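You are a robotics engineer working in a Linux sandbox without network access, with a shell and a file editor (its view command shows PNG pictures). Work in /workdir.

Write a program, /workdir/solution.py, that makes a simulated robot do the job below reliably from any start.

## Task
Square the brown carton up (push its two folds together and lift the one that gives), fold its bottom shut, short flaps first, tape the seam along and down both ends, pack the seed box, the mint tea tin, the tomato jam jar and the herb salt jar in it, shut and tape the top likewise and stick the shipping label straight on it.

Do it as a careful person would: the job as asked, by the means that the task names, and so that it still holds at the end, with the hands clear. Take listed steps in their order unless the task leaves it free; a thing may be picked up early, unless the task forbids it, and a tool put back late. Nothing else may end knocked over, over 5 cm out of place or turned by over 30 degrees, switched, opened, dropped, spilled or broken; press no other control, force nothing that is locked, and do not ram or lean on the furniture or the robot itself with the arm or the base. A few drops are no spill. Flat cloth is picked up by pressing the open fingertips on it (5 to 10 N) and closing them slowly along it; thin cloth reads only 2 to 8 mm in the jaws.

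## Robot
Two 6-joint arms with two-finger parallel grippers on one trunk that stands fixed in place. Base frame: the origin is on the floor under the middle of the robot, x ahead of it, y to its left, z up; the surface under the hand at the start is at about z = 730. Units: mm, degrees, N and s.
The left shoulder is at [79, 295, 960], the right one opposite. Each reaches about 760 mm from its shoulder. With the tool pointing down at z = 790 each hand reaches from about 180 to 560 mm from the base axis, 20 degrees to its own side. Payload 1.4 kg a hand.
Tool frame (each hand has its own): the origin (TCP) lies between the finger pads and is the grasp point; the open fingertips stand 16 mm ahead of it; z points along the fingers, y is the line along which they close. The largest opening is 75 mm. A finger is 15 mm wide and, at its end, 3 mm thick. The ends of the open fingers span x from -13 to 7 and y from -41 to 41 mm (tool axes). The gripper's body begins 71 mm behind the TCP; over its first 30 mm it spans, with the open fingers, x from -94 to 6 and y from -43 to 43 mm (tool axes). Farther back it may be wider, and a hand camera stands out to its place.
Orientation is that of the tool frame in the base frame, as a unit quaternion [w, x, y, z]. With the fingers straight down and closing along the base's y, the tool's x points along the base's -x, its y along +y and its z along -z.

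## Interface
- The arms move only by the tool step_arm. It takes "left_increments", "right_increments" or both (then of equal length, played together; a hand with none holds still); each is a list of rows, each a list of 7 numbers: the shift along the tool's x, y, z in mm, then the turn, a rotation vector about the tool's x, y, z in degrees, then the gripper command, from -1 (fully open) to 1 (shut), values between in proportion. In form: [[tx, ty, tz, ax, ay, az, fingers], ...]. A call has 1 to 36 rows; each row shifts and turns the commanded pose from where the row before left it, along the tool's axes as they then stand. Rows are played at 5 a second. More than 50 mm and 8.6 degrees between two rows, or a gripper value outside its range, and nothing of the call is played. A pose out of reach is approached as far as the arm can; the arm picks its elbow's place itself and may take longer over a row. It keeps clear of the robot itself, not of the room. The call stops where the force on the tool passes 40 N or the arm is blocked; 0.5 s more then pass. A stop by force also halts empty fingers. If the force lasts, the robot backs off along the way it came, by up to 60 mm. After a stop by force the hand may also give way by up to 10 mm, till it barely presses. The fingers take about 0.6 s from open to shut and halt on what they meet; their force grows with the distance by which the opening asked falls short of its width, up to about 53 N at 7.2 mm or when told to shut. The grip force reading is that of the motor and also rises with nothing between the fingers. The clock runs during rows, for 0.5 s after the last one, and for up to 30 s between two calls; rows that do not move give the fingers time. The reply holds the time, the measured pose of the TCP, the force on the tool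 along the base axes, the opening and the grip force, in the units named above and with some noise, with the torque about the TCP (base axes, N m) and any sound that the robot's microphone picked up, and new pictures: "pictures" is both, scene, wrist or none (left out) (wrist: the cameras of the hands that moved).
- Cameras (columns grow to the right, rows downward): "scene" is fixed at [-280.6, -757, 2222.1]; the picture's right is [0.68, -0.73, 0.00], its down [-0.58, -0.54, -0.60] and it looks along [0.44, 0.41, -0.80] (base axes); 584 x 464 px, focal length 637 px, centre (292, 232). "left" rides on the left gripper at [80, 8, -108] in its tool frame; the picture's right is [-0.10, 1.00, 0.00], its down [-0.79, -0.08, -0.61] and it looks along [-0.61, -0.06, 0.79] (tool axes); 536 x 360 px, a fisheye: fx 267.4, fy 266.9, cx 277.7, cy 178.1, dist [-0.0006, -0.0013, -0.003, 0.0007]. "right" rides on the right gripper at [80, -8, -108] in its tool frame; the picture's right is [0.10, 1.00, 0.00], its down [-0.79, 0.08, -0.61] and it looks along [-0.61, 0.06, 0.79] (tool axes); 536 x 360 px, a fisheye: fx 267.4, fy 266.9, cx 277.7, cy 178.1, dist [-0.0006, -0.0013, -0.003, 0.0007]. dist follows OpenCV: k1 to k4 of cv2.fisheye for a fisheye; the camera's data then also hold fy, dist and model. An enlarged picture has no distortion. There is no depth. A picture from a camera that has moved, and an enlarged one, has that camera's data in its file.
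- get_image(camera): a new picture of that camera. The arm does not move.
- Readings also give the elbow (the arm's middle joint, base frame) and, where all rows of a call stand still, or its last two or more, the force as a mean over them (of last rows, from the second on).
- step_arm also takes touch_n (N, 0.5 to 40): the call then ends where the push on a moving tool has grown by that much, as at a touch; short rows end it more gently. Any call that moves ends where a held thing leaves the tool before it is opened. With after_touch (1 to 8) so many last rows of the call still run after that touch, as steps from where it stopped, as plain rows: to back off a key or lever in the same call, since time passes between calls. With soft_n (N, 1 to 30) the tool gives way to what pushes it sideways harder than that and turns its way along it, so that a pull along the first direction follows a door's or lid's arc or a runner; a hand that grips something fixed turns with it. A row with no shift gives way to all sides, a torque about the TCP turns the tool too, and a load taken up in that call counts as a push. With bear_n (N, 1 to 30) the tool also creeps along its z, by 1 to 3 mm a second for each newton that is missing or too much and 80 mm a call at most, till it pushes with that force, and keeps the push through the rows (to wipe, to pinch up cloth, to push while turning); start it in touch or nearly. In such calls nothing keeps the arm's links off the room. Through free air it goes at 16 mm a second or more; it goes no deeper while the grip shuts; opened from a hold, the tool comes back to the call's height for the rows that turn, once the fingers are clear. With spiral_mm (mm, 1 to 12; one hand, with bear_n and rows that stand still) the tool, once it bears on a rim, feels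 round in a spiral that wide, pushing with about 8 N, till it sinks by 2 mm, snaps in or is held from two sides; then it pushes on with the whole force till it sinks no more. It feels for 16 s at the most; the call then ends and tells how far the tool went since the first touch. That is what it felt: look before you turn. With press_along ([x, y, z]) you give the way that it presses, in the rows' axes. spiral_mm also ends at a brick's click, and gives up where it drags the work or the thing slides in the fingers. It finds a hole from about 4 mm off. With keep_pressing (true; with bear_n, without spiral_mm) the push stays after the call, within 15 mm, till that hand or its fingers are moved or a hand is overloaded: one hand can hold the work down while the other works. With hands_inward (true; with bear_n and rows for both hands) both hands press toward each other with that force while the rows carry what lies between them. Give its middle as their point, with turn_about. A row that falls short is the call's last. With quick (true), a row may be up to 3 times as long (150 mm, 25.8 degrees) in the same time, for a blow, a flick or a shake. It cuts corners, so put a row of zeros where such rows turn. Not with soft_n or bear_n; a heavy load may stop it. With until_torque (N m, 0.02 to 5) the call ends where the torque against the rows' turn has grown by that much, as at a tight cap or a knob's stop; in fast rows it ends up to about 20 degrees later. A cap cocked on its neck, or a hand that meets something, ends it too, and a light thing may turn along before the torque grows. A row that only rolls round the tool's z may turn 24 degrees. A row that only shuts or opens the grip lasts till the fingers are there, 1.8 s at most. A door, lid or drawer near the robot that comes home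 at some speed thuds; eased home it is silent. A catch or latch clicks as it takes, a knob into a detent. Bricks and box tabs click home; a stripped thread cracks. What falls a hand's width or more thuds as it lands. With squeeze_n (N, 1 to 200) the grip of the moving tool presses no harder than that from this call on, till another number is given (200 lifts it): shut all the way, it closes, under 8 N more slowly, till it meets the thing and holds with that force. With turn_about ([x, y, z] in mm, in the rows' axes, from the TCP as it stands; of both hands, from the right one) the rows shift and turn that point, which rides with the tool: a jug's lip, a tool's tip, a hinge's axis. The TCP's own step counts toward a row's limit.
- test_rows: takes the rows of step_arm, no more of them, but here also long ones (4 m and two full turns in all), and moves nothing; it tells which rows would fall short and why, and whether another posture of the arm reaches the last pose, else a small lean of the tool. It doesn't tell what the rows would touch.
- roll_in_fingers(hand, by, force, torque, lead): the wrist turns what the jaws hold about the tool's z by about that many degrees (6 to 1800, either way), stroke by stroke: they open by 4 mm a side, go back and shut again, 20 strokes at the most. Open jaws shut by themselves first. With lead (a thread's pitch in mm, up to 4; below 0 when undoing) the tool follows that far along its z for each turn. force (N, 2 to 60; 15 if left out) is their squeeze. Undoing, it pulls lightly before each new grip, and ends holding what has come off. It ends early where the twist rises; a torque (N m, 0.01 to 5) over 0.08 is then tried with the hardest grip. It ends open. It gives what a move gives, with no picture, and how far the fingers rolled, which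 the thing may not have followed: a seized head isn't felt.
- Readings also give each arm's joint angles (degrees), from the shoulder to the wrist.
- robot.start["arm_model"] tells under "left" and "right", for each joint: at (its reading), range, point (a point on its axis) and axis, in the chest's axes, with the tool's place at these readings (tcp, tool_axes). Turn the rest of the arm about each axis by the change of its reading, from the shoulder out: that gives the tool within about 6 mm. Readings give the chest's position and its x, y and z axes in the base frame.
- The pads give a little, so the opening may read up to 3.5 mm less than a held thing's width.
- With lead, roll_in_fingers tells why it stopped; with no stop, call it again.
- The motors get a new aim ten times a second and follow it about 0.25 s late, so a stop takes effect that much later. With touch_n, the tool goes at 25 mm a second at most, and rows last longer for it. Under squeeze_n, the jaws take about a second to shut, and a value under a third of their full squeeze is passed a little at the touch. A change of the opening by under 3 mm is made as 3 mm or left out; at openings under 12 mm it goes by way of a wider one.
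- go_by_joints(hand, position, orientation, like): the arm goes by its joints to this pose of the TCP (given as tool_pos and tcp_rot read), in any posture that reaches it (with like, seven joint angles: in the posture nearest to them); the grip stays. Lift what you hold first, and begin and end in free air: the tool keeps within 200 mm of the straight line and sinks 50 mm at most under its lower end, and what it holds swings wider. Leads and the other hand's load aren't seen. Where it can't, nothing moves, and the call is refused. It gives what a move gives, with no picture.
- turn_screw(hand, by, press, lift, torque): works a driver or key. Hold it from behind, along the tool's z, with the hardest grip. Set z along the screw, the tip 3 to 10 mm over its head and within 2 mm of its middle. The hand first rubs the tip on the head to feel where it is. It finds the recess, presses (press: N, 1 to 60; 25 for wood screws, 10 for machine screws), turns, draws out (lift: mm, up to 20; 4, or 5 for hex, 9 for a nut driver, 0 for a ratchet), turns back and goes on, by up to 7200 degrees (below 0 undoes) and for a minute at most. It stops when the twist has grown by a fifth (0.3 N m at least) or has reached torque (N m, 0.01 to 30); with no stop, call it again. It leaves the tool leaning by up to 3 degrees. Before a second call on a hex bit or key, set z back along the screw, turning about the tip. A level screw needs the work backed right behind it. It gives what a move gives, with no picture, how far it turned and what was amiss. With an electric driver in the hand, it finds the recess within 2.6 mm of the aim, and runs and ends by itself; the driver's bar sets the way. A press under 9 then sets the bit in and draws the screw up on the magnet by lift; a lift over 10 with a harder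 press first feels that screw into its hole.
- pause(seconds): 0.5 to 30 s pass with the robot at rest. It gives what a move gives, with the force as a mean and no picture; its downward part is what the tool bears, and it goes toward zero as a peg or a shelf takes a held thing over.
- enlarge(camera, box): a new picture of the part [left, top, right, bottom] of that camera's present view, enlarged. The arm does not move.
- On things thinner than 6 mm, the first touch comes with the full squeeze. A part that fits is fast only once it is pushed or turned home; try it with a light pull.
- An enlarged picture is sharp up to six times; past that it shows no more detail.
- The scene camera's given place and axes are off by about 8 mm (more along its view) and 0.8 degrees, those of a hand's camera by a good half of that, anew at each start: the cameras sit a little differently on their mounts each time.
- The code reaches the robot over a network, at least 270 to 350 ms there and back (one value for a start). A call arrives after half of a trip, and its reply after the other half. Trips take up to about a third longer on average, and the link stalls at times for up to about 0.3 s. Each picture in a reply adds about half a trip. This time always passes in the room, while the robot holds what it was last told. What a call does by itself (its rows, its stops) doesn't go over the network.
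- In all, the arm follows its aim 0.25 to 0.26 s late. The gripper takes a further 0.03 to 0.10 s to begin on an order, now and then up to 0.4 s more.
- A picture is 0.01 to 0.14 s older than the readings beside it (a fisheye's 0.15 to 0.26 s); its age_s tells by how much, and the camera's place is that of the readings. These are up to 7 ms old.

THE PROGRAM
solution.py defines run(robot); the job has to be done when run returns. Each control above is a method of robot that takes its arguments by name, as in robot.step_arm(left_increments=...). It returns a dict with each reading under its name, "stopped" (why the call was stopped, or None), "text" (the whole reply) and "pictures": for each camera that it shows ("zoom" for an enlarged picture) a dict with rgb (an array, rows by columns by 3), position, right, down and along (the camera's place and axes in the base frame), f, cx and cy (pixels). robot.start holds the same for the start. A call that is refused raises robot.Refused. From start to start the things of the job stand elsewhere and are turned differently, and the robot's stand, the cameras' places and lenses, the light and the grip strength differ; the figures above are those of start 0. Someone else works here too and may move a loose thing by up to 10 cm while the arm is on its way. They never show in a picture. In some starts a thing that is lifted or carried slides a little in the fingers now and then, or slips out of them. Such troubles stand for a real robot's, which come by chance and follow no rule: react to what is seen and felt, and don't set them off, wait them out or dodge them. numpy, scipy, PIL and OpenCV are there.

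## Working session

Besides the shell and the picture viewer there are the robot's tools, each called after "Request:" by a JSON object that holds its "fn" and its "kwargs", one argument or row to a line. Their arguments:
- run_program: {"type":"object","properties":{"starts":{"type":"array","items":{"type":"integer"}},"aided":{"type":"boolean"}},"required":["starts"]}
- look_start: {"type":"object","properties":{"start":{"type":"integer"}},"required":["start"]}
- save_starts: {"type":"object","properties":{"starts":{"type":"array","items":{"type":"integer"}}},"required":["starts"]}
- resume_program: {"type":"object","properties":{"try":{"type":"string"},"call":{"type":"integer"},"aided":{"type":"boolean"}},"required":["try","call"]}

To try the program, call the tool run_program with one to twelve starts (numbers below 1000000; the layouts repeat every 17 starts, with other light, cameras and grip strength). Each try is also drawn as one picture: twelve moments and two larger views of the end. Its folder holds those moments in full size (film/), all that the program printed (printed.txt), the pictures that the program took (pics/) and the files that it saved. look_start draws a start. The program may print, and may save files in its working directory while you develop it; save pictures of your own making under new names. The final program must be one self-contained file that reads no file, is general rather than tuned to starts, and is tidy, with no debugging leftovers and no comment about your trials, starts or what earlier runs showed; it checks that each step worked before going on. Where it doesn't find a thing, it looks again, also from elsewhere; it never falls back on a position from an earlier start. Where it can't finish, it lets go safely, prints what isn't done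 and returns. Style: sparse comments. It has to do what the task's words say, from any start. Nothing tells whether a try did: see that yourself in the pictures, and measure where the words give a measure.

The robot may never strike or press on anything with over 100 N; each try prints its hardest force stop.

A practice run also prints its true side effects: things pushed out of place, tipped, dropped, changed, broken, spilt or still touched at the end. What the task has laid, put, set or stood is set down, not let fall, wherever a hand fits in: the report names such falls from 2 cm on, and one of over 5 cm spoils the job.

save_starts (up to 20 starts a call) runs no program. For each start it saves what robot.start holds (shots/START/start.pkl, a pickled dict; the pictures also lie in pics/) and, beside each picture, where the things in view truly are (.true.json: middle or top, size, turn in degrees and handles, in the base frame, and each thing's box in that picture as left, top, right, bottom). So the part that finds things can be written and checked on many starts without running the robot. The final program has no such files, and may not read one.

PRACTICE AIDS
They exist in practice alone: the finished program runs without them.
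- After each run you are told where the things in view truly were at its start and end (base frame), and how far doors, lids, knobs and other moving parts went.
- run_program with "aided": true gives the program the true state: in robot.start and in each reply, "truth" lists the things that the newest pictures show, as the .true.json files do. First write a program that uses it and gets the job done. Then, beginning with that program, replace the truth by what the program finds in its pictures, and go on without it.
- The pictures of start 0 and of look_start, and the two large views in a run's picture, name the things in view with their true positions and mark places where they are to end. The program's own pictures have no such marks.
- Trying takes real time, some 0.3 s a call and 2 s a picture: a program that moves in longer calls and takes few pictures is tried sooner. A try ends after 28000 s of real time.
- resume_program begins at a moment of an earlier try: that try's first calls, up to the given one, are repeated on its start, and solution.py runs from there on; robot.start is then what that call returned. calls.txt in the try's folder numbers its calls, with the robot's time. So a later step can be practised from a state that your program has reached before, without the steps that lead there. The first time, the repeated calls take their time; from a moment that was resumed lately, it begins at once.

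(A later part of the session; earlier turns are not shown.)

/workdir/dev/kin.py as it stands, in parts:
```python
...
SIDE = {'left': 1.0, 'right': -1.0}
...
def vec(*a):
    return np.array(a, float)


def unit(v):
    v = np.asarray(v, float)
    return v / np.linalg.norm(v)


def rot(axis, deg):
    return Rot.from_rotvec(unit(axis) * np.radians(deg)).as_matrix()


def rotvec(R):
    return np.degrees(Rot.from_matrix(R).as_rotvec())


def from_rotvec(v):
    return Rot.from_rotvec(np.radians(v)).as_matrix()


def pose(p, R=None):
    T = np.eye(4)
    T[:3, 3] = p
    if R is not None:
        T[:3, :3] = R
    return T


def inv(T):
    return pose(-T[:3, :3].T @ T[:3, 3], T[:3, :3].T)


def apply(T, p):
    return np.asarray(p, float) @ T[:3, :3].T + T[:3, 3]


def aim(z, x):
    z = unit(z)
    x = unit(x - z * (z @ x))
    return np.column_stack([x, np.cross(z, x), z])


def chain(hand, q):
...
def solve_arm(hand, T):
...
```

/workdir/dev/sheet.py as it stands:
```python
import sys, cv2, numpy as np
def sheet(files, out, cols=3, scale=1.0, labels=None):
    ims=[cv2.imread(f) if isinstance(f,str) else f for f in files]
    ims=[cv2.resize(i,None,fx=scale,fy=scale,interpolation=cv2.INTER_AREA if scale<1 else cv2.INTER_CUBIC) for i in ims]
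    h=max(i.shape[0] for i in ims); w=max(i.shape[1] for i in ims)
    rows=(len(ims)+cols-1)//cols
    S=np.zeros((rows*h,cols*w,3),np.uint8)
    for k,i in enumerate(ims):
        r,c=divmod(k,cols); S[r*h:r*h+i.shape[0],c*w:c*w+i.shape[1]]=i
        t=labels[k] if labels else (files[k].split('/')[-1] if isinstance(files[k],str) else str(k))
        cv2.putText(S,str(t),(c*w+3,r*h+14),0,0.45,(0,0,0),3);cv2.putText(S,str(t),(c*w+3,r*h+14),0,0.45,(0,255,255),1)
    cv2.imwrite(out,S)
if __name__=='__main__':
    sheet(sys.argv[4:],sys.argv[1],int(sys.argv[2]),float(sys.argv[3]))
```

```bash
cd /workdir; cat > dev/bot0.py <<'E'


def read_pose(r, hand):
    w, x, y, z = r[hand + '_tcp_rot']
    return pose(r[hand + '_tool_pos'], Rot.from_quat([x, y, z, w]).as_matrix())


def blend(A, B, t):
    return pose(A[:3, 3] + t * (B[:3, 3] - A[:3, 3]), A[:3, :3] @ from_rotvec(t * rotvec(A[:3, :3].T @ B[:3, :3])))


def shifted(T, d):
    return pose(T[:3, 3] + d, T[:3, :3])


def gap(A, B):
    return np.linalg.norm(A[:3, 3] - B[:3, 3]), np.linalg.norm(rotvec(A[:3, :3].T @ B[:3, :3]))


def cam_mount(hand):
    s = SIDE[hand]
    along, right = unit((-0.61, -0.06 * s, 0.79)), vec(-0.1 * s, 1, 0)
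    return pose((80, 8 * s, -108), aim(along, right))


class Bot:
    def __init__(self, robot):
        self.robot, self.last = robot, robot.start
        self.cmd = {h: read_pose(robot.start, h) for h in SIDE}
        self.grip = {h: -1.0 if robot.start[h + '_width'] > 70 else 1.0 for h in SIDE}

    def at(self, hand):
        return read_pose(self.last, hand)

    def play(self, paths, **opts):
        n = max(len(p) for p in paths.values())
        for k in range(0, n, 36):
            rows = {}
            for h, path in paths.items():
                path = (path + [path[-1]] * (n - len(path)))[k:k + 36]
                rows[h + '_increments'] = []
                for T in path:
                    D = inv(self.cmd[h]) @ T
                    rows[h + '_increments'].append([*map(float, D[:3, 3]), *map(float, rotvec(D[:3, :3])), float(self.grip[h])])
                    self.cmd[h] = T
            self.last = self.robot.step_arm(**rows, **opts)
            if self.last['stopped']:
                print('STOP', self.last['stopped'])
                for h in paths:
                    self.cmd[h] = self.at(h)
                return False
        return True

    def move(self, mm=30, deg=7, hold=0, opts={}, **goals):
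        goals = {h: g if isinstance(g, list) else [g] for h, g in goals.items()}
        paths, now = {h: [] for h in goals}, dict(self.cmd)
        for k in range(max(len(g) for g in goals.values())):
            to = {h: g[min(k, len(g) - 1)] for h, g in goals.items()}
            n = max(int(np.ceil(max(gap(now[h], T)[0] / mm, gap(now[h], T)[1] / deg, 0.01))) for h, T in to.items())
            for h, T in to.items():
                paths[h] += [blend(now[h], T, (i + 1) / n) for i in range(n)]
                now[h] = T
        return self.play({h: p + [p[-1]] * hold for h, p in paths.items()}, **opts)

    def by_joints(self, hand, T, **k):
        qa, qb = solve_arm(hand, self.cmd[hand])[0], solve_arm(hand, T)[0]
        n = int(np.ceil(max(np.abs(qb - qa).max() / 4, 1)))
        return self.move(mm=45, deg=8, **k, **{hand: [chain(hand, qa + (qb - qa) * (i + 1) / n)[0] for i in range(n)]})

    def jaws(self, hand, width, hold=3, **opts):
        self.grip[hand] = 1 - 2 * width / 75
        return self.play({hand: [self.cmd[hand]] * hold}, **opts)

    def show(self, tag=''):
        r = self.last
        print(tag, r['clock'], *[f"| {h[0]} {np.round(r[h + '_tool_pos'], 1)} e{np.round(self.at(h)[:3, 3] - self.cmd[h][:3, 3], 1)} F{r[h + '_force']} w{r[h + '_width']}" for h in SIDE])


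def look_pose(hand, target, dist, az, el, lean=20):
    """Tool pose whose camera sees target from dist, looking along azimuth az and el degrees down."""
    d = rot(Z, az) @ rot(Y, el) @ X
    best = None
    for spin in range(-180, 180, 10):
        R = rot(d, spin) @ aim(d, rot(Z, az) @ Y)
        C = pose(target - d * dist, R @ rot(X, -lean))
        T = C @ inv(cam_mount(hand))
        m = min(solve_arm(hand, T)[1], 12) - abs(spin) * 0.01
        if T[2, 3] > 760 and (best is None or m > best[0]):
            best = m, T
    return best
E
cat > /tmp/t.py <<'E'
import pickle
def run(robot):
    np.set_printoptions(precision=1,suppress=True,linewidth=150)
    b=Bot(robot); log=[]
    def shot(h,zoom=None):
        b.move(hold=2,**{h:b.cmd[h]})
        r=robot.get_image(camera=h); log.append((b.last,r))
        if zoom:
            log.append((b.last,robot.enlarge(camera=h,box=zoom)))
    b.by_joints('left',pose((300,380,1000),aim(-Z,-X)))
    G=vec(440,-560,755)
    for tgt,dist,az,el in VIEWS:
        m,T=look_pose('right',vec(*tgt),dist,az,el)
        print(m,T[:3,3])
        b.by_joints('right',T)
        shot('right',[180,10,380,160])
    for hb in ([100,0,330,170],):
        log.append((b.last,robot.enlarge(camera='scene',box=[330,350,584,464])))
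    pickle.dump(log,open('log.pkl','wb'))
VIEWS=[((440,-560,755),330,-30,80),((520,-580,755),230,-30,80),((520,-580,755),260,-20,50),((520,-580,755),260,-70,50),((380,-540,755),260,-70,50),((380,-540,755),260,-20,55),((380,-540,755),240,-30,85)]
E
cat dev/kin.py dev/bot0.py /tmp/t.py > solution.py
python3 -c "
from solution import *
import pickle
s=pickle.load(open('shots/4/start.pkl','rb'));p=s['pictures']['scene']
for u,v,z in ((441,418,785),(524,422,785),(395,452,770)):
    d=p['along']+p['right']*(u-p['cx'])/p['f']+p['down']*(v-p['cy'])/p['f']
    print(p['position']+d*(z-p['position'][2])/d[2])
for v in VIEWS:
    m,T=look_pose('right',vec(*v[0]),*v[1:]);print(m,T[:3,3],solve_arm('right',T)[0].round())
"
```

```text
[ 476.95770928 -536.10492724  785.        ]
[ 583.99807325 -582.58603731  785.        ]
[ 395.95009845 -550.6037429   770.        ]
11.2 [ 437.30762873 -508.9302357   955.79873   ] [-17.  38.  64.  75. 109. -60.]
11.0 [ 519.43236829 -530.21067528  854.69341231] [-16.  54.  61.  57. 110. -80.]
12.0 [ 471.28747286 -562.12753404  884.5413734 ] [-34.  40.  72.  46.  85.  -7.]
12.0 [ 502.37929435 -531.1958396   884.5413734 ] [-26.  45.  63.  55. 105.  47.]
12.0 [ 362.37929435 -491.1958396   884.5413734 ] [-31.  13. 112.  37. 104.  43.]
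12.0 [ 342.08240082 -526.0565665   888.57072694] [-40.  17. 106.  41.  84. -13.]
11.4 [ 409.05264741 -513.17678888  869.04506547] [-21.  47.  68.  71. 105. -44.]
```

```bash
cd /workdir; sed -i 's/^VIEWS=.*/VIEWS=[((480,-550,755),350,-30,80),((560,-570,755),230,-30,80),((560,-570,755),260,-20,45),((560,-570,755),280,-80,50),((430,-550,755),280,-80,50),((430,-550,755),280,10,55),((420,-550,755),260,-30,85)]/' /tmp/t.py; cat dev/kin.py dev/bot0.py /tmp/t.py > solution.py; python3 -c "
from solution import *
for v in VIEWS:
    m,T=look_pose('right',vec(*v[0]),*v[1:]);print(m,T[:3,3],solve_arm('right',T)[0].round())
"
```

```text
11.0 [ 461.38632031 -489.79178462  972.87034267] [-12.  33.  69.  70. 111. -77.]
11.0 [ 516.79912958 -594.57328886  854.73922894] [-43.  60.  49.  62.  70.  92.]
12.0 [ 500.86362533 -548.33356381  879.52613178] [-31.  40.  75.  38.  85.  -4.]
11.9 [ 541.36024969 -507.04842821  899.45223054] [-22.  50.  51.  64. 107.  70.]
12.0 [ 418.88936804 -486.2170366   899.86226226] [-25.  24.  94.  49. 108.  58.]
12.0 [ 378.89342868 -558.87544202  904.95376783] [-40.  29.  85.  55.  77. -43.]
11.2 [ 437.83910358 -510.78408823  887.72973069] [-18.  44.  69.  69. 107. -61.]
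```

Request:
{"fn": "run_program", "kwargs": {
  "starts": [4],
  "aided": true
}}

```text
start 4: the program ran to its end; ended at 59 s after 31 calls; force stops 0; side effects: none; picture: runs/004_start4/film.png
truly, at the start (base frame, mm): brown carton middle [410.0, -137.0, 732.0], turned -90.0 degrees; seed box middle [415.0, 60.0, 745.0], turned -82.0 degrees; brown carton inside top [365.0, -137.0, 813.0], turned -90.0 degrees; mint tea tin middle [280.0, 249.0, 762.0], turned 134.0 degrees; tomato jam jar middle [281.0, 71.0, 761.0], turned -89.0 degrees; herb salt jar middle [371.0, 170.0, 759.0], turned 123.0 degrees; shipping label middle [545.0, 128.0, 805.0], turned -90.0 degrees; brown carton left bottom flap middle [323.0, -102.0, 738.0], turned to 0.0 degrees (shut 90.0, open 0.0); brown carton front bottom flap middle [319.0, -137.0, 732.0], turned to 0.0 degrees (shut 90.0, open 0.0); brown carton left wall middle [410.0, -102.0, 738.0], turned to 2.0 degrees (shut 90.0, open 0.0); brown carton back bottom flap middle [319.0, -297.0, 741.0], turned to 0.0 degrees (shut 90.0, open 0.0); brown carton left top flap middle [497.0, -102.0, 738.0], turned to 0.0 degrees (shut 90.0, open 0.0); brown carton back wall middle [410.0, -297.0, 741.0], turned to 178.0 degrees (shut 90.0, open 0.0); brown carton front top flap middle [501.0, -137.0, 732.0], turned to 0.0 degrees (shut 90.0, open 0.0); brown carton right bottom flap middle [323.0, -332.0, 735.0], turned to -0.0 degrees (shut 90.0, open 0.0); brown carton right wall middle [410.0, -332.0, 735.0], turned to 2.0 degrees (shut 90.0, open 0.0)
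truly, at the end (base frame, mm): brown carton middle [410.0, -137.0, 732.0], turned -90.0 degrees; seed box middle [415.0, 60.0, 745.0], turned -82.0 degrees; brown carton inside top [365.0, -137.0, 813.0], turned -90.0 degrees; mint tea tin middle [280.0, 249.0, 762.0], turned 134.0 degrees; tomato jam jar middle [281.0, 71.0, 761.0], turned -89.0 degrees; herb salt jar middle [371.0, 170.0, 759.0], turned 123.0 degrees; shipping label middle [545.0, 128.0, 805.0], turned -90.0 degrees; red tape gun middle [444.0, -550.0, 759.0], turned 5.0 degrees; brown carton right wall middle [410.0, -332.0, 735.0], turned to 2.0 degrees (shut 90.0, open 0.0); brown carton right top flap middle [498.0, -332.0, 735.0], turned to -0.0 degrees (shut 90.0, open 0.0); brown carton back wall middle [410.0, -297.0, 741.0], turned to 178.0 degrees (shut 90.0, open 0.0); brown carton right bottom flap middle [323.0, -332.0, 735.0], turned to -0.0 degrees (shut 90.0, open 0.0); brown carton back top flap middle [501.0, -297.0, 741.0], turned to 0.0 degrees (shut 90.0, open 0.0); brown carton back bottom flap middle [319.0, -297.0, 741.0], turned to 0.0 degrees (shut 90.0, open 0.0); wooden tray middle [430.0, 546.0, 747.0], turned -90.0 degrees; brown carton front top flap middle [501.0, -137.0, 732.0], turned to 0.0 degrees (shut 90.0, open 0.0)
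truly, parts that move: brown carton left bottom flap turns from 90 (shut) to 0 (open) degrees: 0 at the start, 0 to 0 on the way, 0 at the end; brown carton front bottom flap turns from 90 (shut) to 0 (open) degrees: 0 at the start, 0 to 0 on the way, 0 at the end; brown carton left wall turns from 90 (shut) to 0 (open) degrees: 2 at the start, 2 to 2 on the way, 2 at the end; brown carton back bottom flap turns from 90 (shut) to 0 (open) degrees: 0 at the start, 0 to 0 on the way, 0 at the end; brown carton left top flap turns from 90 (shut) to 0 (open) degrees: 0 at the start, 0 to 0 on the way, 0 at the end; brown carton back wall turns from 90 (shut) to 0 (open) degrees: 178 at the start, 178 to 178 on the way, 178 at the end; brown carton front top flap turns from 90 (shut) to 0 (open) degrees: 0 at the start, 0 to 0 on the way, 0 at the end; brown carton right bottom flap turns from 90 (shut) to 0 (open) degrees: -0 at the start, -0 to -0 on the way, -0 at the end
11.0 [ 461.4 -489.8  972.9]
11.0 [ 516.8 -594.6  854.7]
12.0 [ 500.9 -548.3  879.5]
11.9 [ 541.4 -507.   899.5]
12.0 [ 418.9 -486.2  899.9]
12.0 [ 378.9 -558.9  905. ]
11.2 [ 437.8 -510.8  887.7]
```

```bash
cd /workdir/runs/004_start4; ls pics | grep png | tr '\n' ' '; python3 /workdir/dev/sheet.py /workdir/dev/v/a.png 4 0.9 $(ls pics/*.png | grep -v 000_); python3 -c "
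import pickle
L=pickle.load(open('log.pkl','rb'))
print(L[0][1].keys()); print([t for t in L[0][1]['truth'] if 'gun' in t['name'] or 'tape' in t['name']]); print(L[0][1]['pictures']['right'].keys())"
```

```text
000_left.png 000_right.png 000_scene.png 005_right.png 006_zoom.png 011_right.png 012_zoom.png 016_right.png 017_zoom.png 021_right.png 022_zoom.png 026_right.png 027_zoom.png 031_right.png 032_zoom.png 036_right.png 037_zoom.png 038_zoom.png dict_keys(['stopped', 'text', 'taken', 'truth', 'pictures'])
[{'name': 'red tape gun', 'centre': [444.0, -550.0, 759.0], 'size': [307.0, 125.0, 58.0], 'yaw': 5.0, 'tilt': 0, 'foot_top_z': [730.0, 788.0], 'handles': [[352.0, -575.0, 759.0]]}]
dict_keys(['position', 'right', 'down', 'along', 'f', 'cx', 'cy', 'fy', 'dist', 'model', 'age_s', 'rgb'])
```

View /workdir/dev/v/a.png

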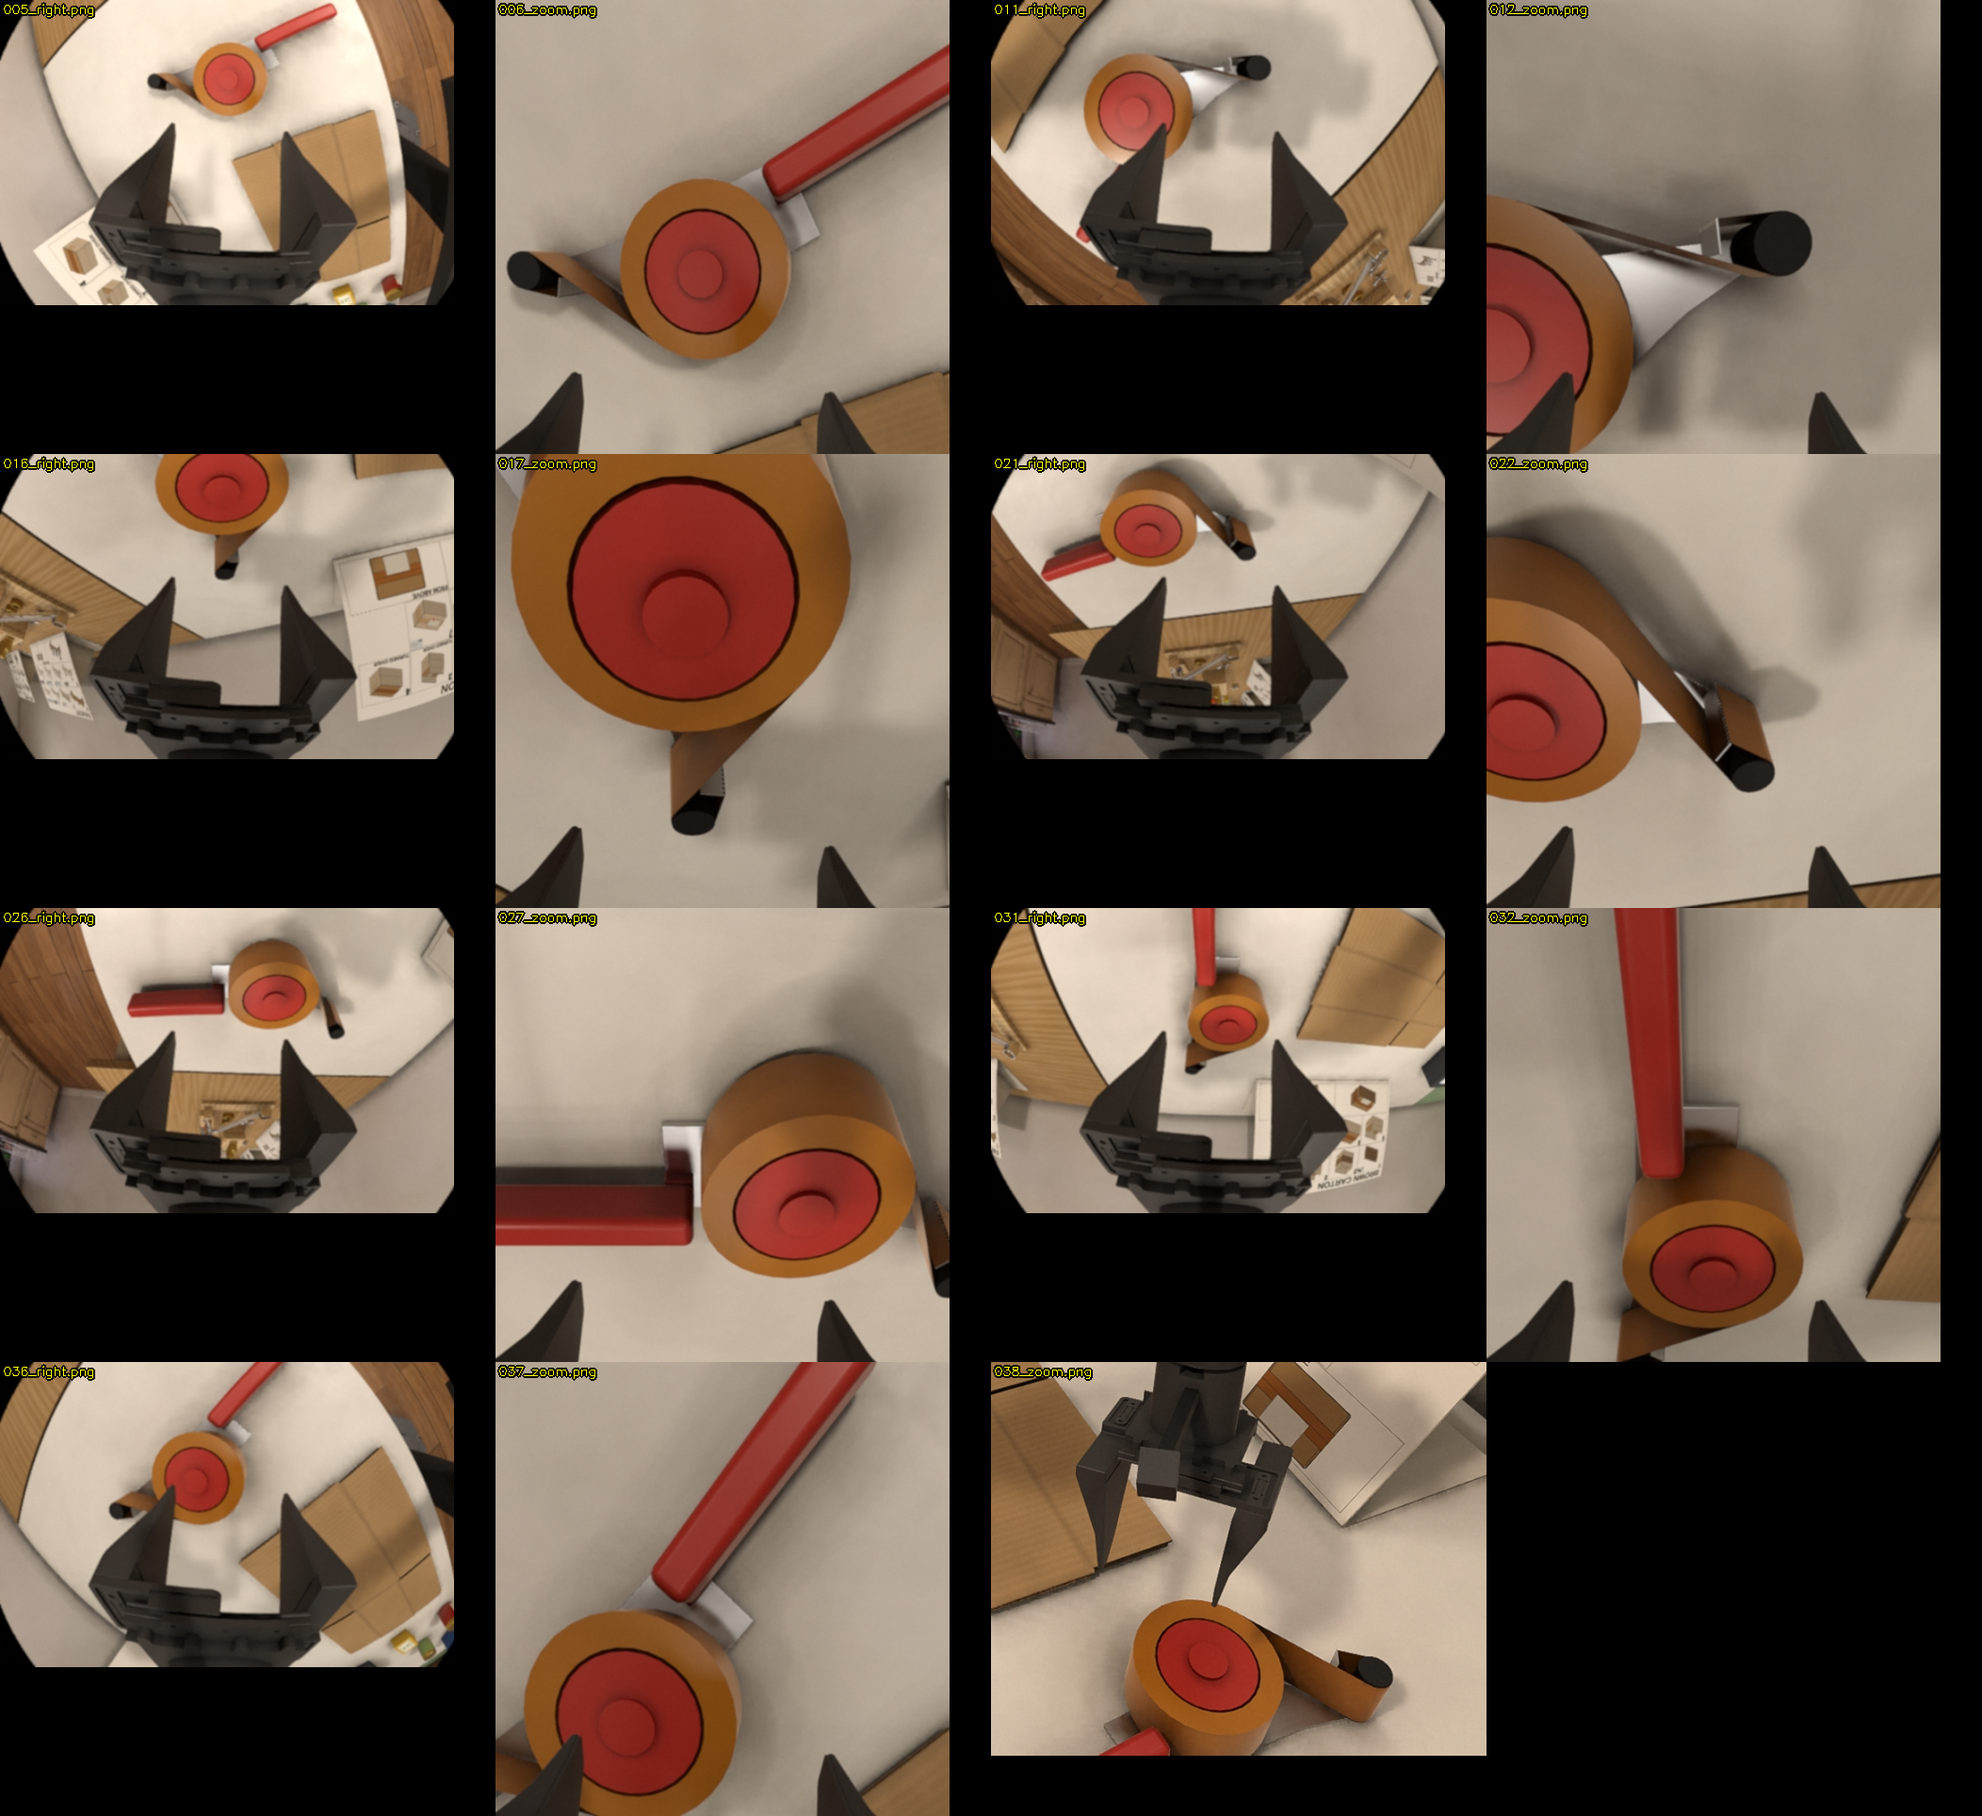

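```bash
cd /workdir; cat > dev/cam0.py <<'E'


class View:
    def __init__(self, pic, T=None):
        self.rgb = pic['rgb']
        self.T = pose(pic['position'], aim(np.asarray(pic['along']), np.asarray(pic['right']))) if T is None else T
        self.f, self.c = vec(pic['f'], pic.get('fy', pic['f'])), vec(pic['cx'], pic['cy'])
        self.k = np.asarray(pic['dist']) if pic.get('model') == 'fisheye' else None

    def project(self, P):
        q = apply(inv(self.T), P)
        if self.k is None:
            return q[..., :2] / np.maximum(q[..., 2:], 1e-3) * self.f + self.c - 0.5
        r = np.maximum(np.linalg.norm(q[..., :2], axis=-1, keepdims=True), 1e-9)
        t = np.minimum(np.arctan2(r, q[..., 2:]), 1.5)
        return q[..., :2] / r * t * np.polyval([*self.k[::-1], 1], t * t) * self.f + self.c - 0.5

    def rays(self, uv):
        m = (np.asarray(uv, float) + 0.5 - self.c) / self.f
        if self.k is None:
            d = np.concatenate([m, np.ones_like(m[..., :1])], -1)
        else:
            r = t = np.maximum(np.linalg.norm(m, axis=-1, keepdims=True), 1e-9)
            for _ in range(4):
                t = r / np.polyval([*self.k[::-1], 1], t * t)
            d = np.concatenate([m / r * np.sin(t), np.cos(t)], -1)
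        return d @ self.T[:3, :3].T / np.linalg.norm(d, axis=-1, keepdims=True)

    def on_plane(self, uv, z):
        d = self.rays(uv)
        return self.T[:3, 3] + d * (z - self.T[2, 3]) / d[..., 2:]

    def warp(self, F, xs, ys, img=None):
        gx, gy = np.meshgrid(xs, ys)
        uv = self.project(apply(F, np.stack([gx, gy, 0 * gx], -1))).astype(np.float32)
        return cv2.remap(self.rgb if img is None else img, uv[..., 0], uv[..., 1], cv2.INTER_LINEAR)
E
cat > dev/lib0.py <<'E'
import pickle, sys, json, glob, os
sys.path.insert(0,'/workdir/dev')
for f in ('kin','bot0','cam0'): exec(open(f'/workdir/dev/{f}.py').read())
from sheet import sheet
np.set_printoptions(precision=1,suppress=True,linewidth=150)
def grid(im,xs,ys,step=20):
    im=np.ascontiguousarray(im[:,:,::-1]); ov=im.copy()
    for v in range(-1000,1000,step):
        if min(xs)<=v<=max(xs):
            i=int(np.argmin(abs(xs-v))); cv2.line(ov,(i,0),(i,len(ys)),(255,0,0),1); cv2.putText(im,str(v),(i+1,len(ys)-4),0,0.35,(0,0,0),1)
        if min(ys)<=v<=max(ys):
            i=int(np.argmin(abs(ys-v))); cv2.line(ov,(0,i),(len(xs),i),(255,0,0),1); cv2.putText(im,str(v),(1,i-2),0,0.35,(0,0,0),1)
    return cv2.addWeighted(im,0.75,ov,0.25,0)
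E
python3 -c "
exec(open('dev/lib0.py').read())
L=pickle.load(open('runs/004_start4/log.pkl','rb'))
V=[View(list(l[1]['pictures'].values())[0]) for l in L]
G=pose((444,-550,785),rot(Z,5))
xs=np.arange(-170,170,0.4);ys=np.arange(80,-80,-0.4)
ims=[grid(V[i].warp(G,xs,ys),xs,ys) for i in (0,1,14,13)]
xs=np.arange(70,170,0.12);ys=np.arange(-10,-70,-0.12)
ims+=[grid(V[i].warp(G,xs,ys),xs,ys,10) for i in (3,7)]
sheet(ims,'dev/v/a.png',2)
"
```

```text
(no output)
```

View /workdir/dev/v/a.png

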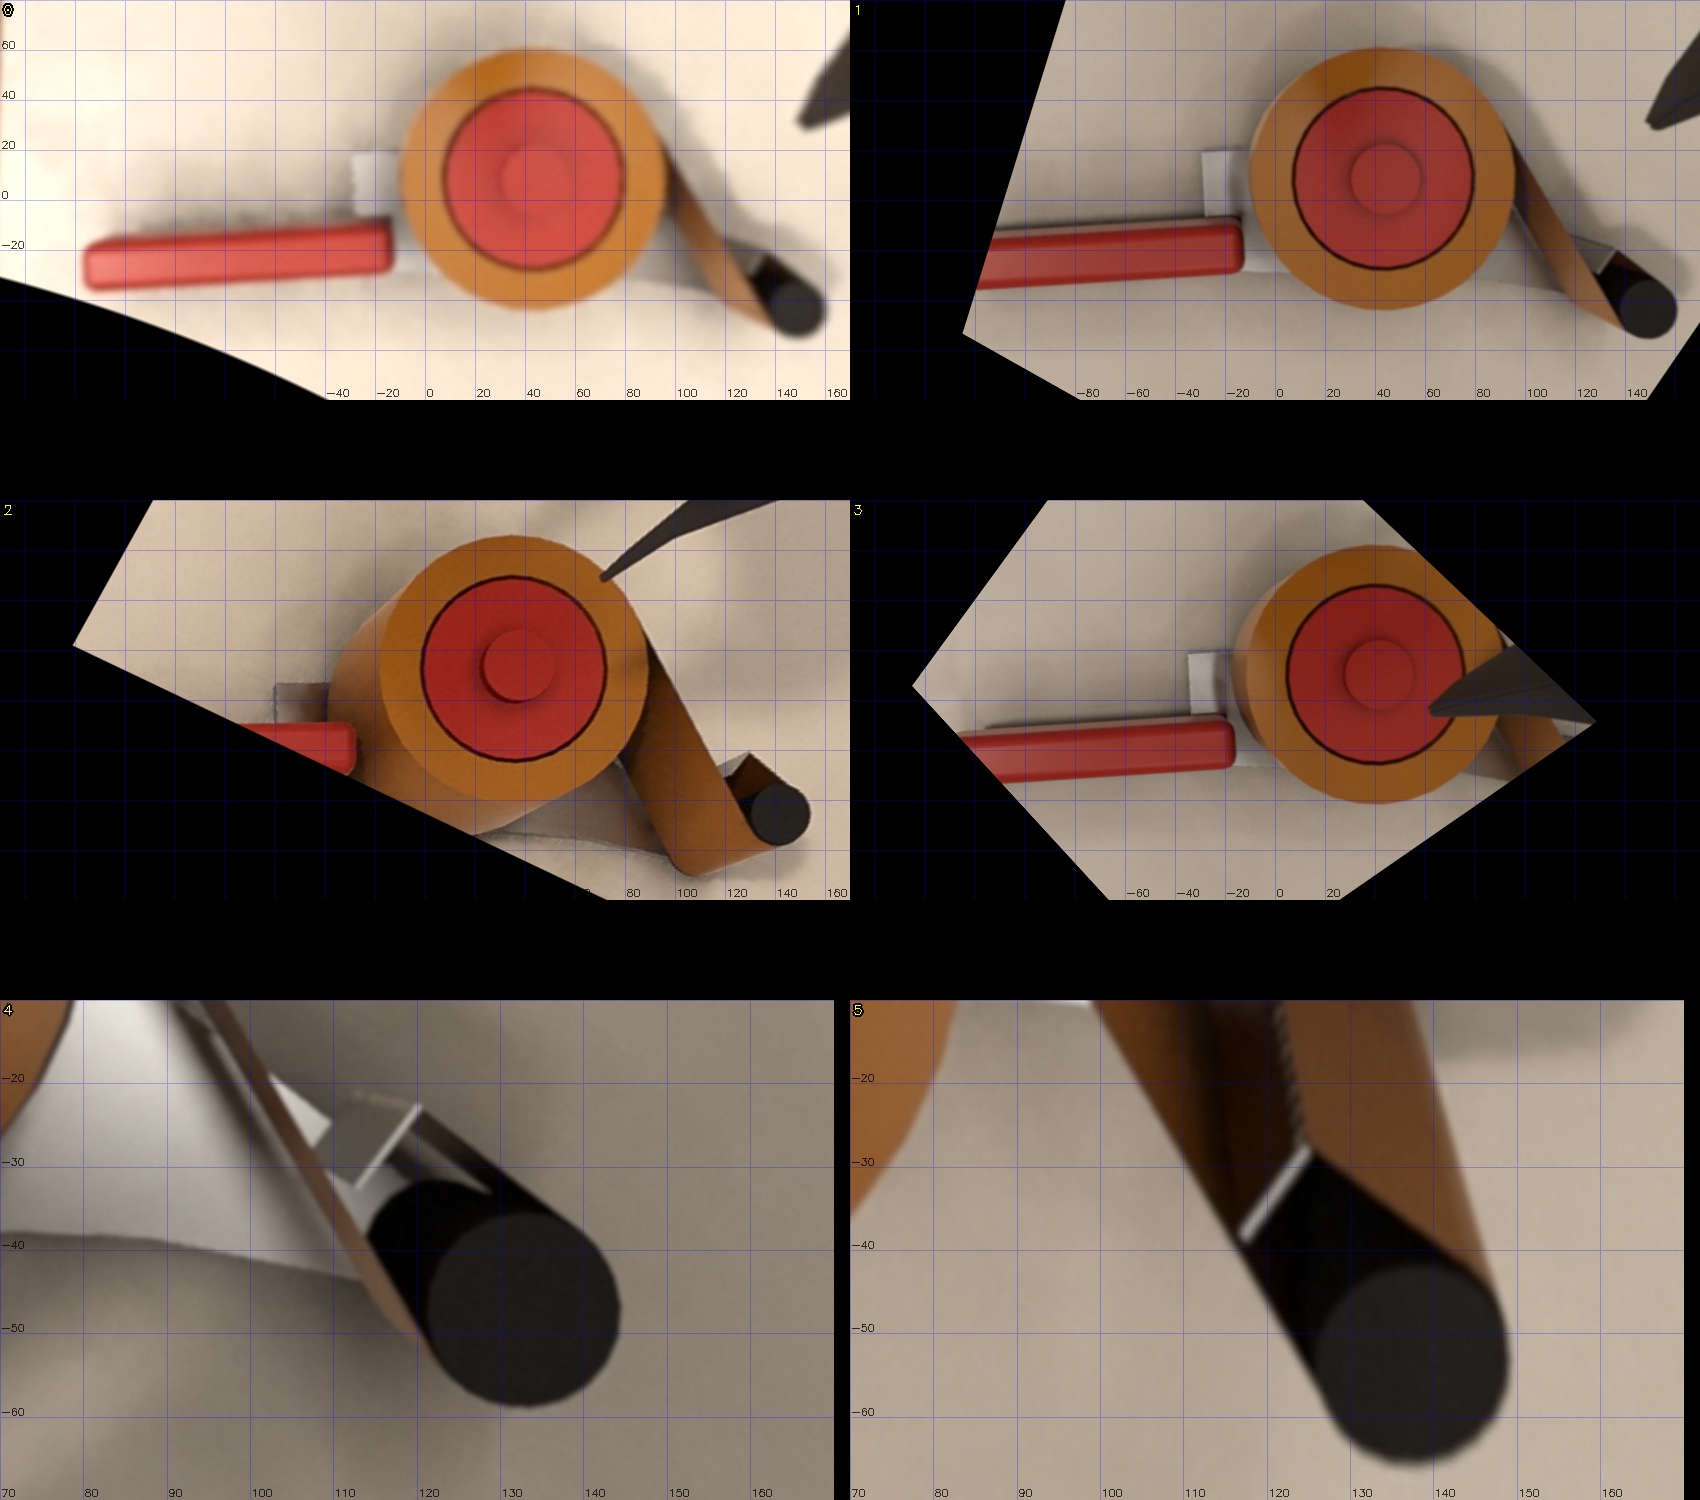

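```bash
cd /workdir
cat > /tmp/t.py <<'E'
import pickle
def best(hand,p,axis,d):
    out=None
    for a in range(0,360,5):
      for sg in (1,-1):
        e=rot(d,a)@unit(np.cross(d,Z))
        R=aim(e,np.cross(sg*d,e)) if axis=='y' else aim(e,sg*d)
        T=pose(p,R); m=min(solve_arm(hand,T)[1],10)-e[2]
        if out is None or m>out[0]: out=m,T
    return out
def run(robot):
    np.set_printoptions(precision=1,suppress=True,linewidth=150)
    b=Bot(robot); log=[]
    S=View(robot.start['pictures']['scene'])
    b.by_joints('left',pose((300,380,1000),aim(-Z,-X)))
    p=vec(470,-200,880)
    for axis in 'xy':
        m,T=best('right',p,axis,unit(p-S.T[:3,3])); print(m,T)
        b.by_joints('right',T)
        for w in (75,0):
            b.jaws('right',w,5)
            c=S.project(apply(T,vec(-20,0,-90)))
            log.append((b.last,robot.enlarge(camera='scene',box=[int(c[0]-100),int(c[1]-90),int(c[0]+100),int(c[1]+90)])))
    pickle.dump(log,open('log.pkl','wb'))
    T=pose((400,-450,780),aim(-Z,-X))
    b.by_joints('right',shifted(T,80*Z)); b.move(right=T,hold=3); b.show()
    for z in (756,752,748,744,740,736,732,728,732,736,740,744,748,752,756):
        b.move(right=shifted(T,(z-780)*Z),hold=3,mm=8); print(z,b.at('right')[:3,3],rotvec(b.at('right')[:3,:3]@T[:3,:3].T),b.last['right_mean force'])
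E
cat dev/kin.py dev/bot0.py dev/cam0.py /tmp/t.py > solution.py
```

```text
(no output)
```

Request:
{"fn": "run_program", "kwargs": {
  "starts": [4]
}}

```text
start 4: the program ran to its end; ended at 54 s after 28 calls; force stops 0; side effects: none; picture: runs/005_start4/film.png
truly, at the start (base frame, mm): brown carton middle [410.0, -137.0, 732.0], turned -90.0 degrees; seed box middle [415.0, 60.0, 745.0], turned -82.0 degrees; brown carton inside top [365.0, -137.0, 813.0], turned -90.0 degrees; mint tea tin middle [280.0, 249.0, 762.0], turned 134.0 degrees; tomato jam jar middle [281.0, 71.0, 761.0], turned -89.0 degrees; herb salt jar middle [371.0, 170.0, 759.0], turned 123.0 degrees; shipping label middle [545.0, 128.0, 805.0], turned -90.0 degrees; brown carton left bottom flap middle [323.0, -102.0, 738.0], turned to 0.0 degrees (shut 90.0, open 0.0); brown carton front bottom flap middle [319.0, -137.0, 732.0], turned to 0.0 degrees (shut 90.0, open 0.0); brown carton left wall middle [410.0, -102.0, 738.0], turned to 2.0 degrees (shut 90.0, open 0.0); brown carton back bottom flap middle [319.0, -297.0, 741.0], turned to 0.0 degrees (shut 90.0, open 0.0); brown carton left top flap middle [497.0, -102.0, 738.0], turned to 0.0 degrees (shut 90.0, open 0.0); brown carton back wall middle [410.0, -297.0, 741.0], turned to 178.0 degrees (shut 90.0, open 0.0); brown carton front top flap middle [501.0, -137.0, 732.0], turned to 0.0 degrees (shut 90.0, open 0.0); brown carton right bottom flap middle [323.0, -332.0, 735.0], turned to -0.0 degrees (shut 90.0, open 0.0); brown carton right wall middle [410.0, -332.0, 735.0], turned to 2.0 degrees (shut 90.0, open 0.0)
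truly, at the end (base frame, mm): brown carton middle [410.0, -137.0, 732.0], turned -90.0 degrees; seed box middle [415.0, 60.0, 745.0], turned -82.0 degrees; brown carton inside top [365.0, -137.0, 813.0], turned -90.0 degrees; mint tea tin middle [280.0, 249.0, 762.0], turned 134.0 degrees; tomato jam jar middle [281.0, 71.0, 761.0], turned -89.0 degrees; herb salt jar middle [371.0, 170.0, 759.0], turned 123.0 degrees; shipping label middle [545.0, 128.0, 805.0], turned -90.0 degrees; red tape gun middle [444.0, -550.0, 759.0], turned 5.0 degrees; brown carton right wall middle [410.0, -332.0, 735.0], turned to 2.0 degrees (shut 90.0, open 0.0); brown carton right bottom flap middle [323.0, -332.0, 735.0], turned to -0.0 degrees (shut 90.0, open 0.0); brown carton back wall middle [410.0, -297.0, 741.0], turned to 178.0 degrees (shut 90.0, open 0.0); brown carton back bottom flap middle [319.0, -297.0, 741.0], turned to 0.0 degrees (shut 90.0, open 0.0); brown carton back top flap middle [501.0, -297.0, 741.0], turned to 0.0 degrees (shut 90.0, open 0.0); brown carton front bottom flap middle [319.0, -137.0, 732.0], turned to 0.0 degrees (shut 90.0, open 0.0); brown carton front top flap middle [501.0, -137.0, 732.0], turned to 0.0 degrees (shut 90.0, open 0.0); wooden tray middle [430.0, 546.0, 747.0], turned -90.0 degrees
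truly, parts that move: brown carton left bottom flap turns from 90 (shut) to 0 (open) degrees: 0 at the start, 0 to 0 on the way, 0 at the end; brown carton front bottom flap turns from 90 (shut) to 0 (open) degrees: 0 at the start, 0 to 0 on the way, 0 at the end; brown carton left wall turns from 90 (shut) to 0 (open) degrees: 2 at the start, 2 to 2 on the way, 2 at the end; brown carton back bottom flap turns from 90 (shut) to 0 (open) degrees: 0 at the start, 0 to 0 on the way, 0 at the end; brown carton left top flap turns from 90 (shut) to 0 (open) degrees: 0 at the start, 0 to 0 on the way, 0 at the end; brown carton back wall turns from 90 (shut) to 0 (open) degrees: 178 at the start, 178 to 178 on the way, 178 at the end; brown carton front top flap turns from 90 (shut) to 0 (open) degrees: 0 at the start, 0 to 0 on the way, 0 at the end; brown carton right bottom flap turns from 90 (shut) to 0 (open) degrees: -0 at the start, -0 to -0 on the way, -0 at the end
10.640400732982606 [[  -0.4   -0.9    0.3  470. ]
 [  -0.7    0.1   -0.7 -200. ]
 [   0.6   -0.4   -0.6  880. ]
 [   0.     0.     0.     1. ]]
10.640400732982606 [[  -0.9    0.4    0.3  470. ]
 [   0.1    0.7   -0.7 -200. ]
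 [  -0.4   -0.6   -0.6  880. ]
 [   0.     0.     0.     1. ]]
 29.4 | l [301.1 380.4 999.4] e[ 1.1  0.4 -0.6] F[0.3, 0.2, 0.2] w75.1 | r [ 400.  -451.4  781.5] e[ 0.  -1.4  1.5] F[0.3, -0.4, 2.0] w0.0
756 [ 399.  -451.1  758.1] [-0.3  0.2 -0.5] [-0.28, 0.1, 1.36]
752 [ 399.  -451.4  753.8] [-0.3  0.2 -0.5] [-0.21, 0.31, 1.28]
748 [ 399.1 -451.8  749.9] [-0.3  0.2 -0.5] [-0.28, 0.03, 1.41]
744 [ 399.5 -451.7  746.2] [-0.5  0.1 -0.5] [-0.37, 0.21, 1.12]
740 [ 399.1 -451.7  745. ] [-0.3  0.2 -0.5] [-2.23, 0.42, 8.86]
736 [ 398.9 -451.4  744.2] [-0.3  0.5 -0.3] [-0.71, 0.33, 16.11]
732 [ 398.6 -451.6  743.4] [-0.3  0.5 -0.5] [0.19, 0.07, 22.73]
728 [ 396.1 -450.9  742. ] [-0.1  1.3 -0.5] [0.76, 0.39, 27.91]
732 [ 397.5 -450.9  743.3] [-0.2  0.8 -0.5] [2.18, -0.87, 23.3]
736 [ 398.5 -451.7  744.3] [-0.3  0.3 -0.5] [2.24, -0.63, 17.55]
740 [ 399.3 -451.4  745.1] [-0.3  0.3 -0.3] [2.48, -0.76, 12.21]
744 [ 399.4 -451.5  746. ] [-0.5  0.3 -0.3] [1.47, -0.67, 6.86]
748 [ 399.4 -451.8  746.9] [-0.5  0.3 -0.5] [1.92, -0.38, -0.43]
752 [ 398.3 -451.3  750. ] [-0.5  0.3 -0.3] [1.79, -0.74, -1.44]
756 [ 397.9 -451.3  753.9] [-0.3  0.3 -0.5] [1.74, -0.53, -1.39]
```

```bash
cd /workdir; python3 -c "
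exec(open('dev/lib0.py').read())
L=pickle.load(open('runs/005_start4/log.pkl','rb'))
ims=[]
for k,(a,r) in enumerate(L):
    V=View(r['pictures']['zoom']); T=read_pose(a,'right')
    F=T@(pose((0,0,0),np.column_stack([Y,Z,X])) if k<2 else pose((0,0,0),np.column_stack([X,Z,-Y])))
    xs=np.arange(-130,130,0.4);ys=np.arange(-230,40,0.4)
    im=(255*(V.warp(F,xs,ys)/255.)**0.6).astype(np.uint8)
    ims.append(grid(im,xs,ys))
sheet(ims[:3],'dev/v/a.png',3)
"
```

```text
(no output)
```

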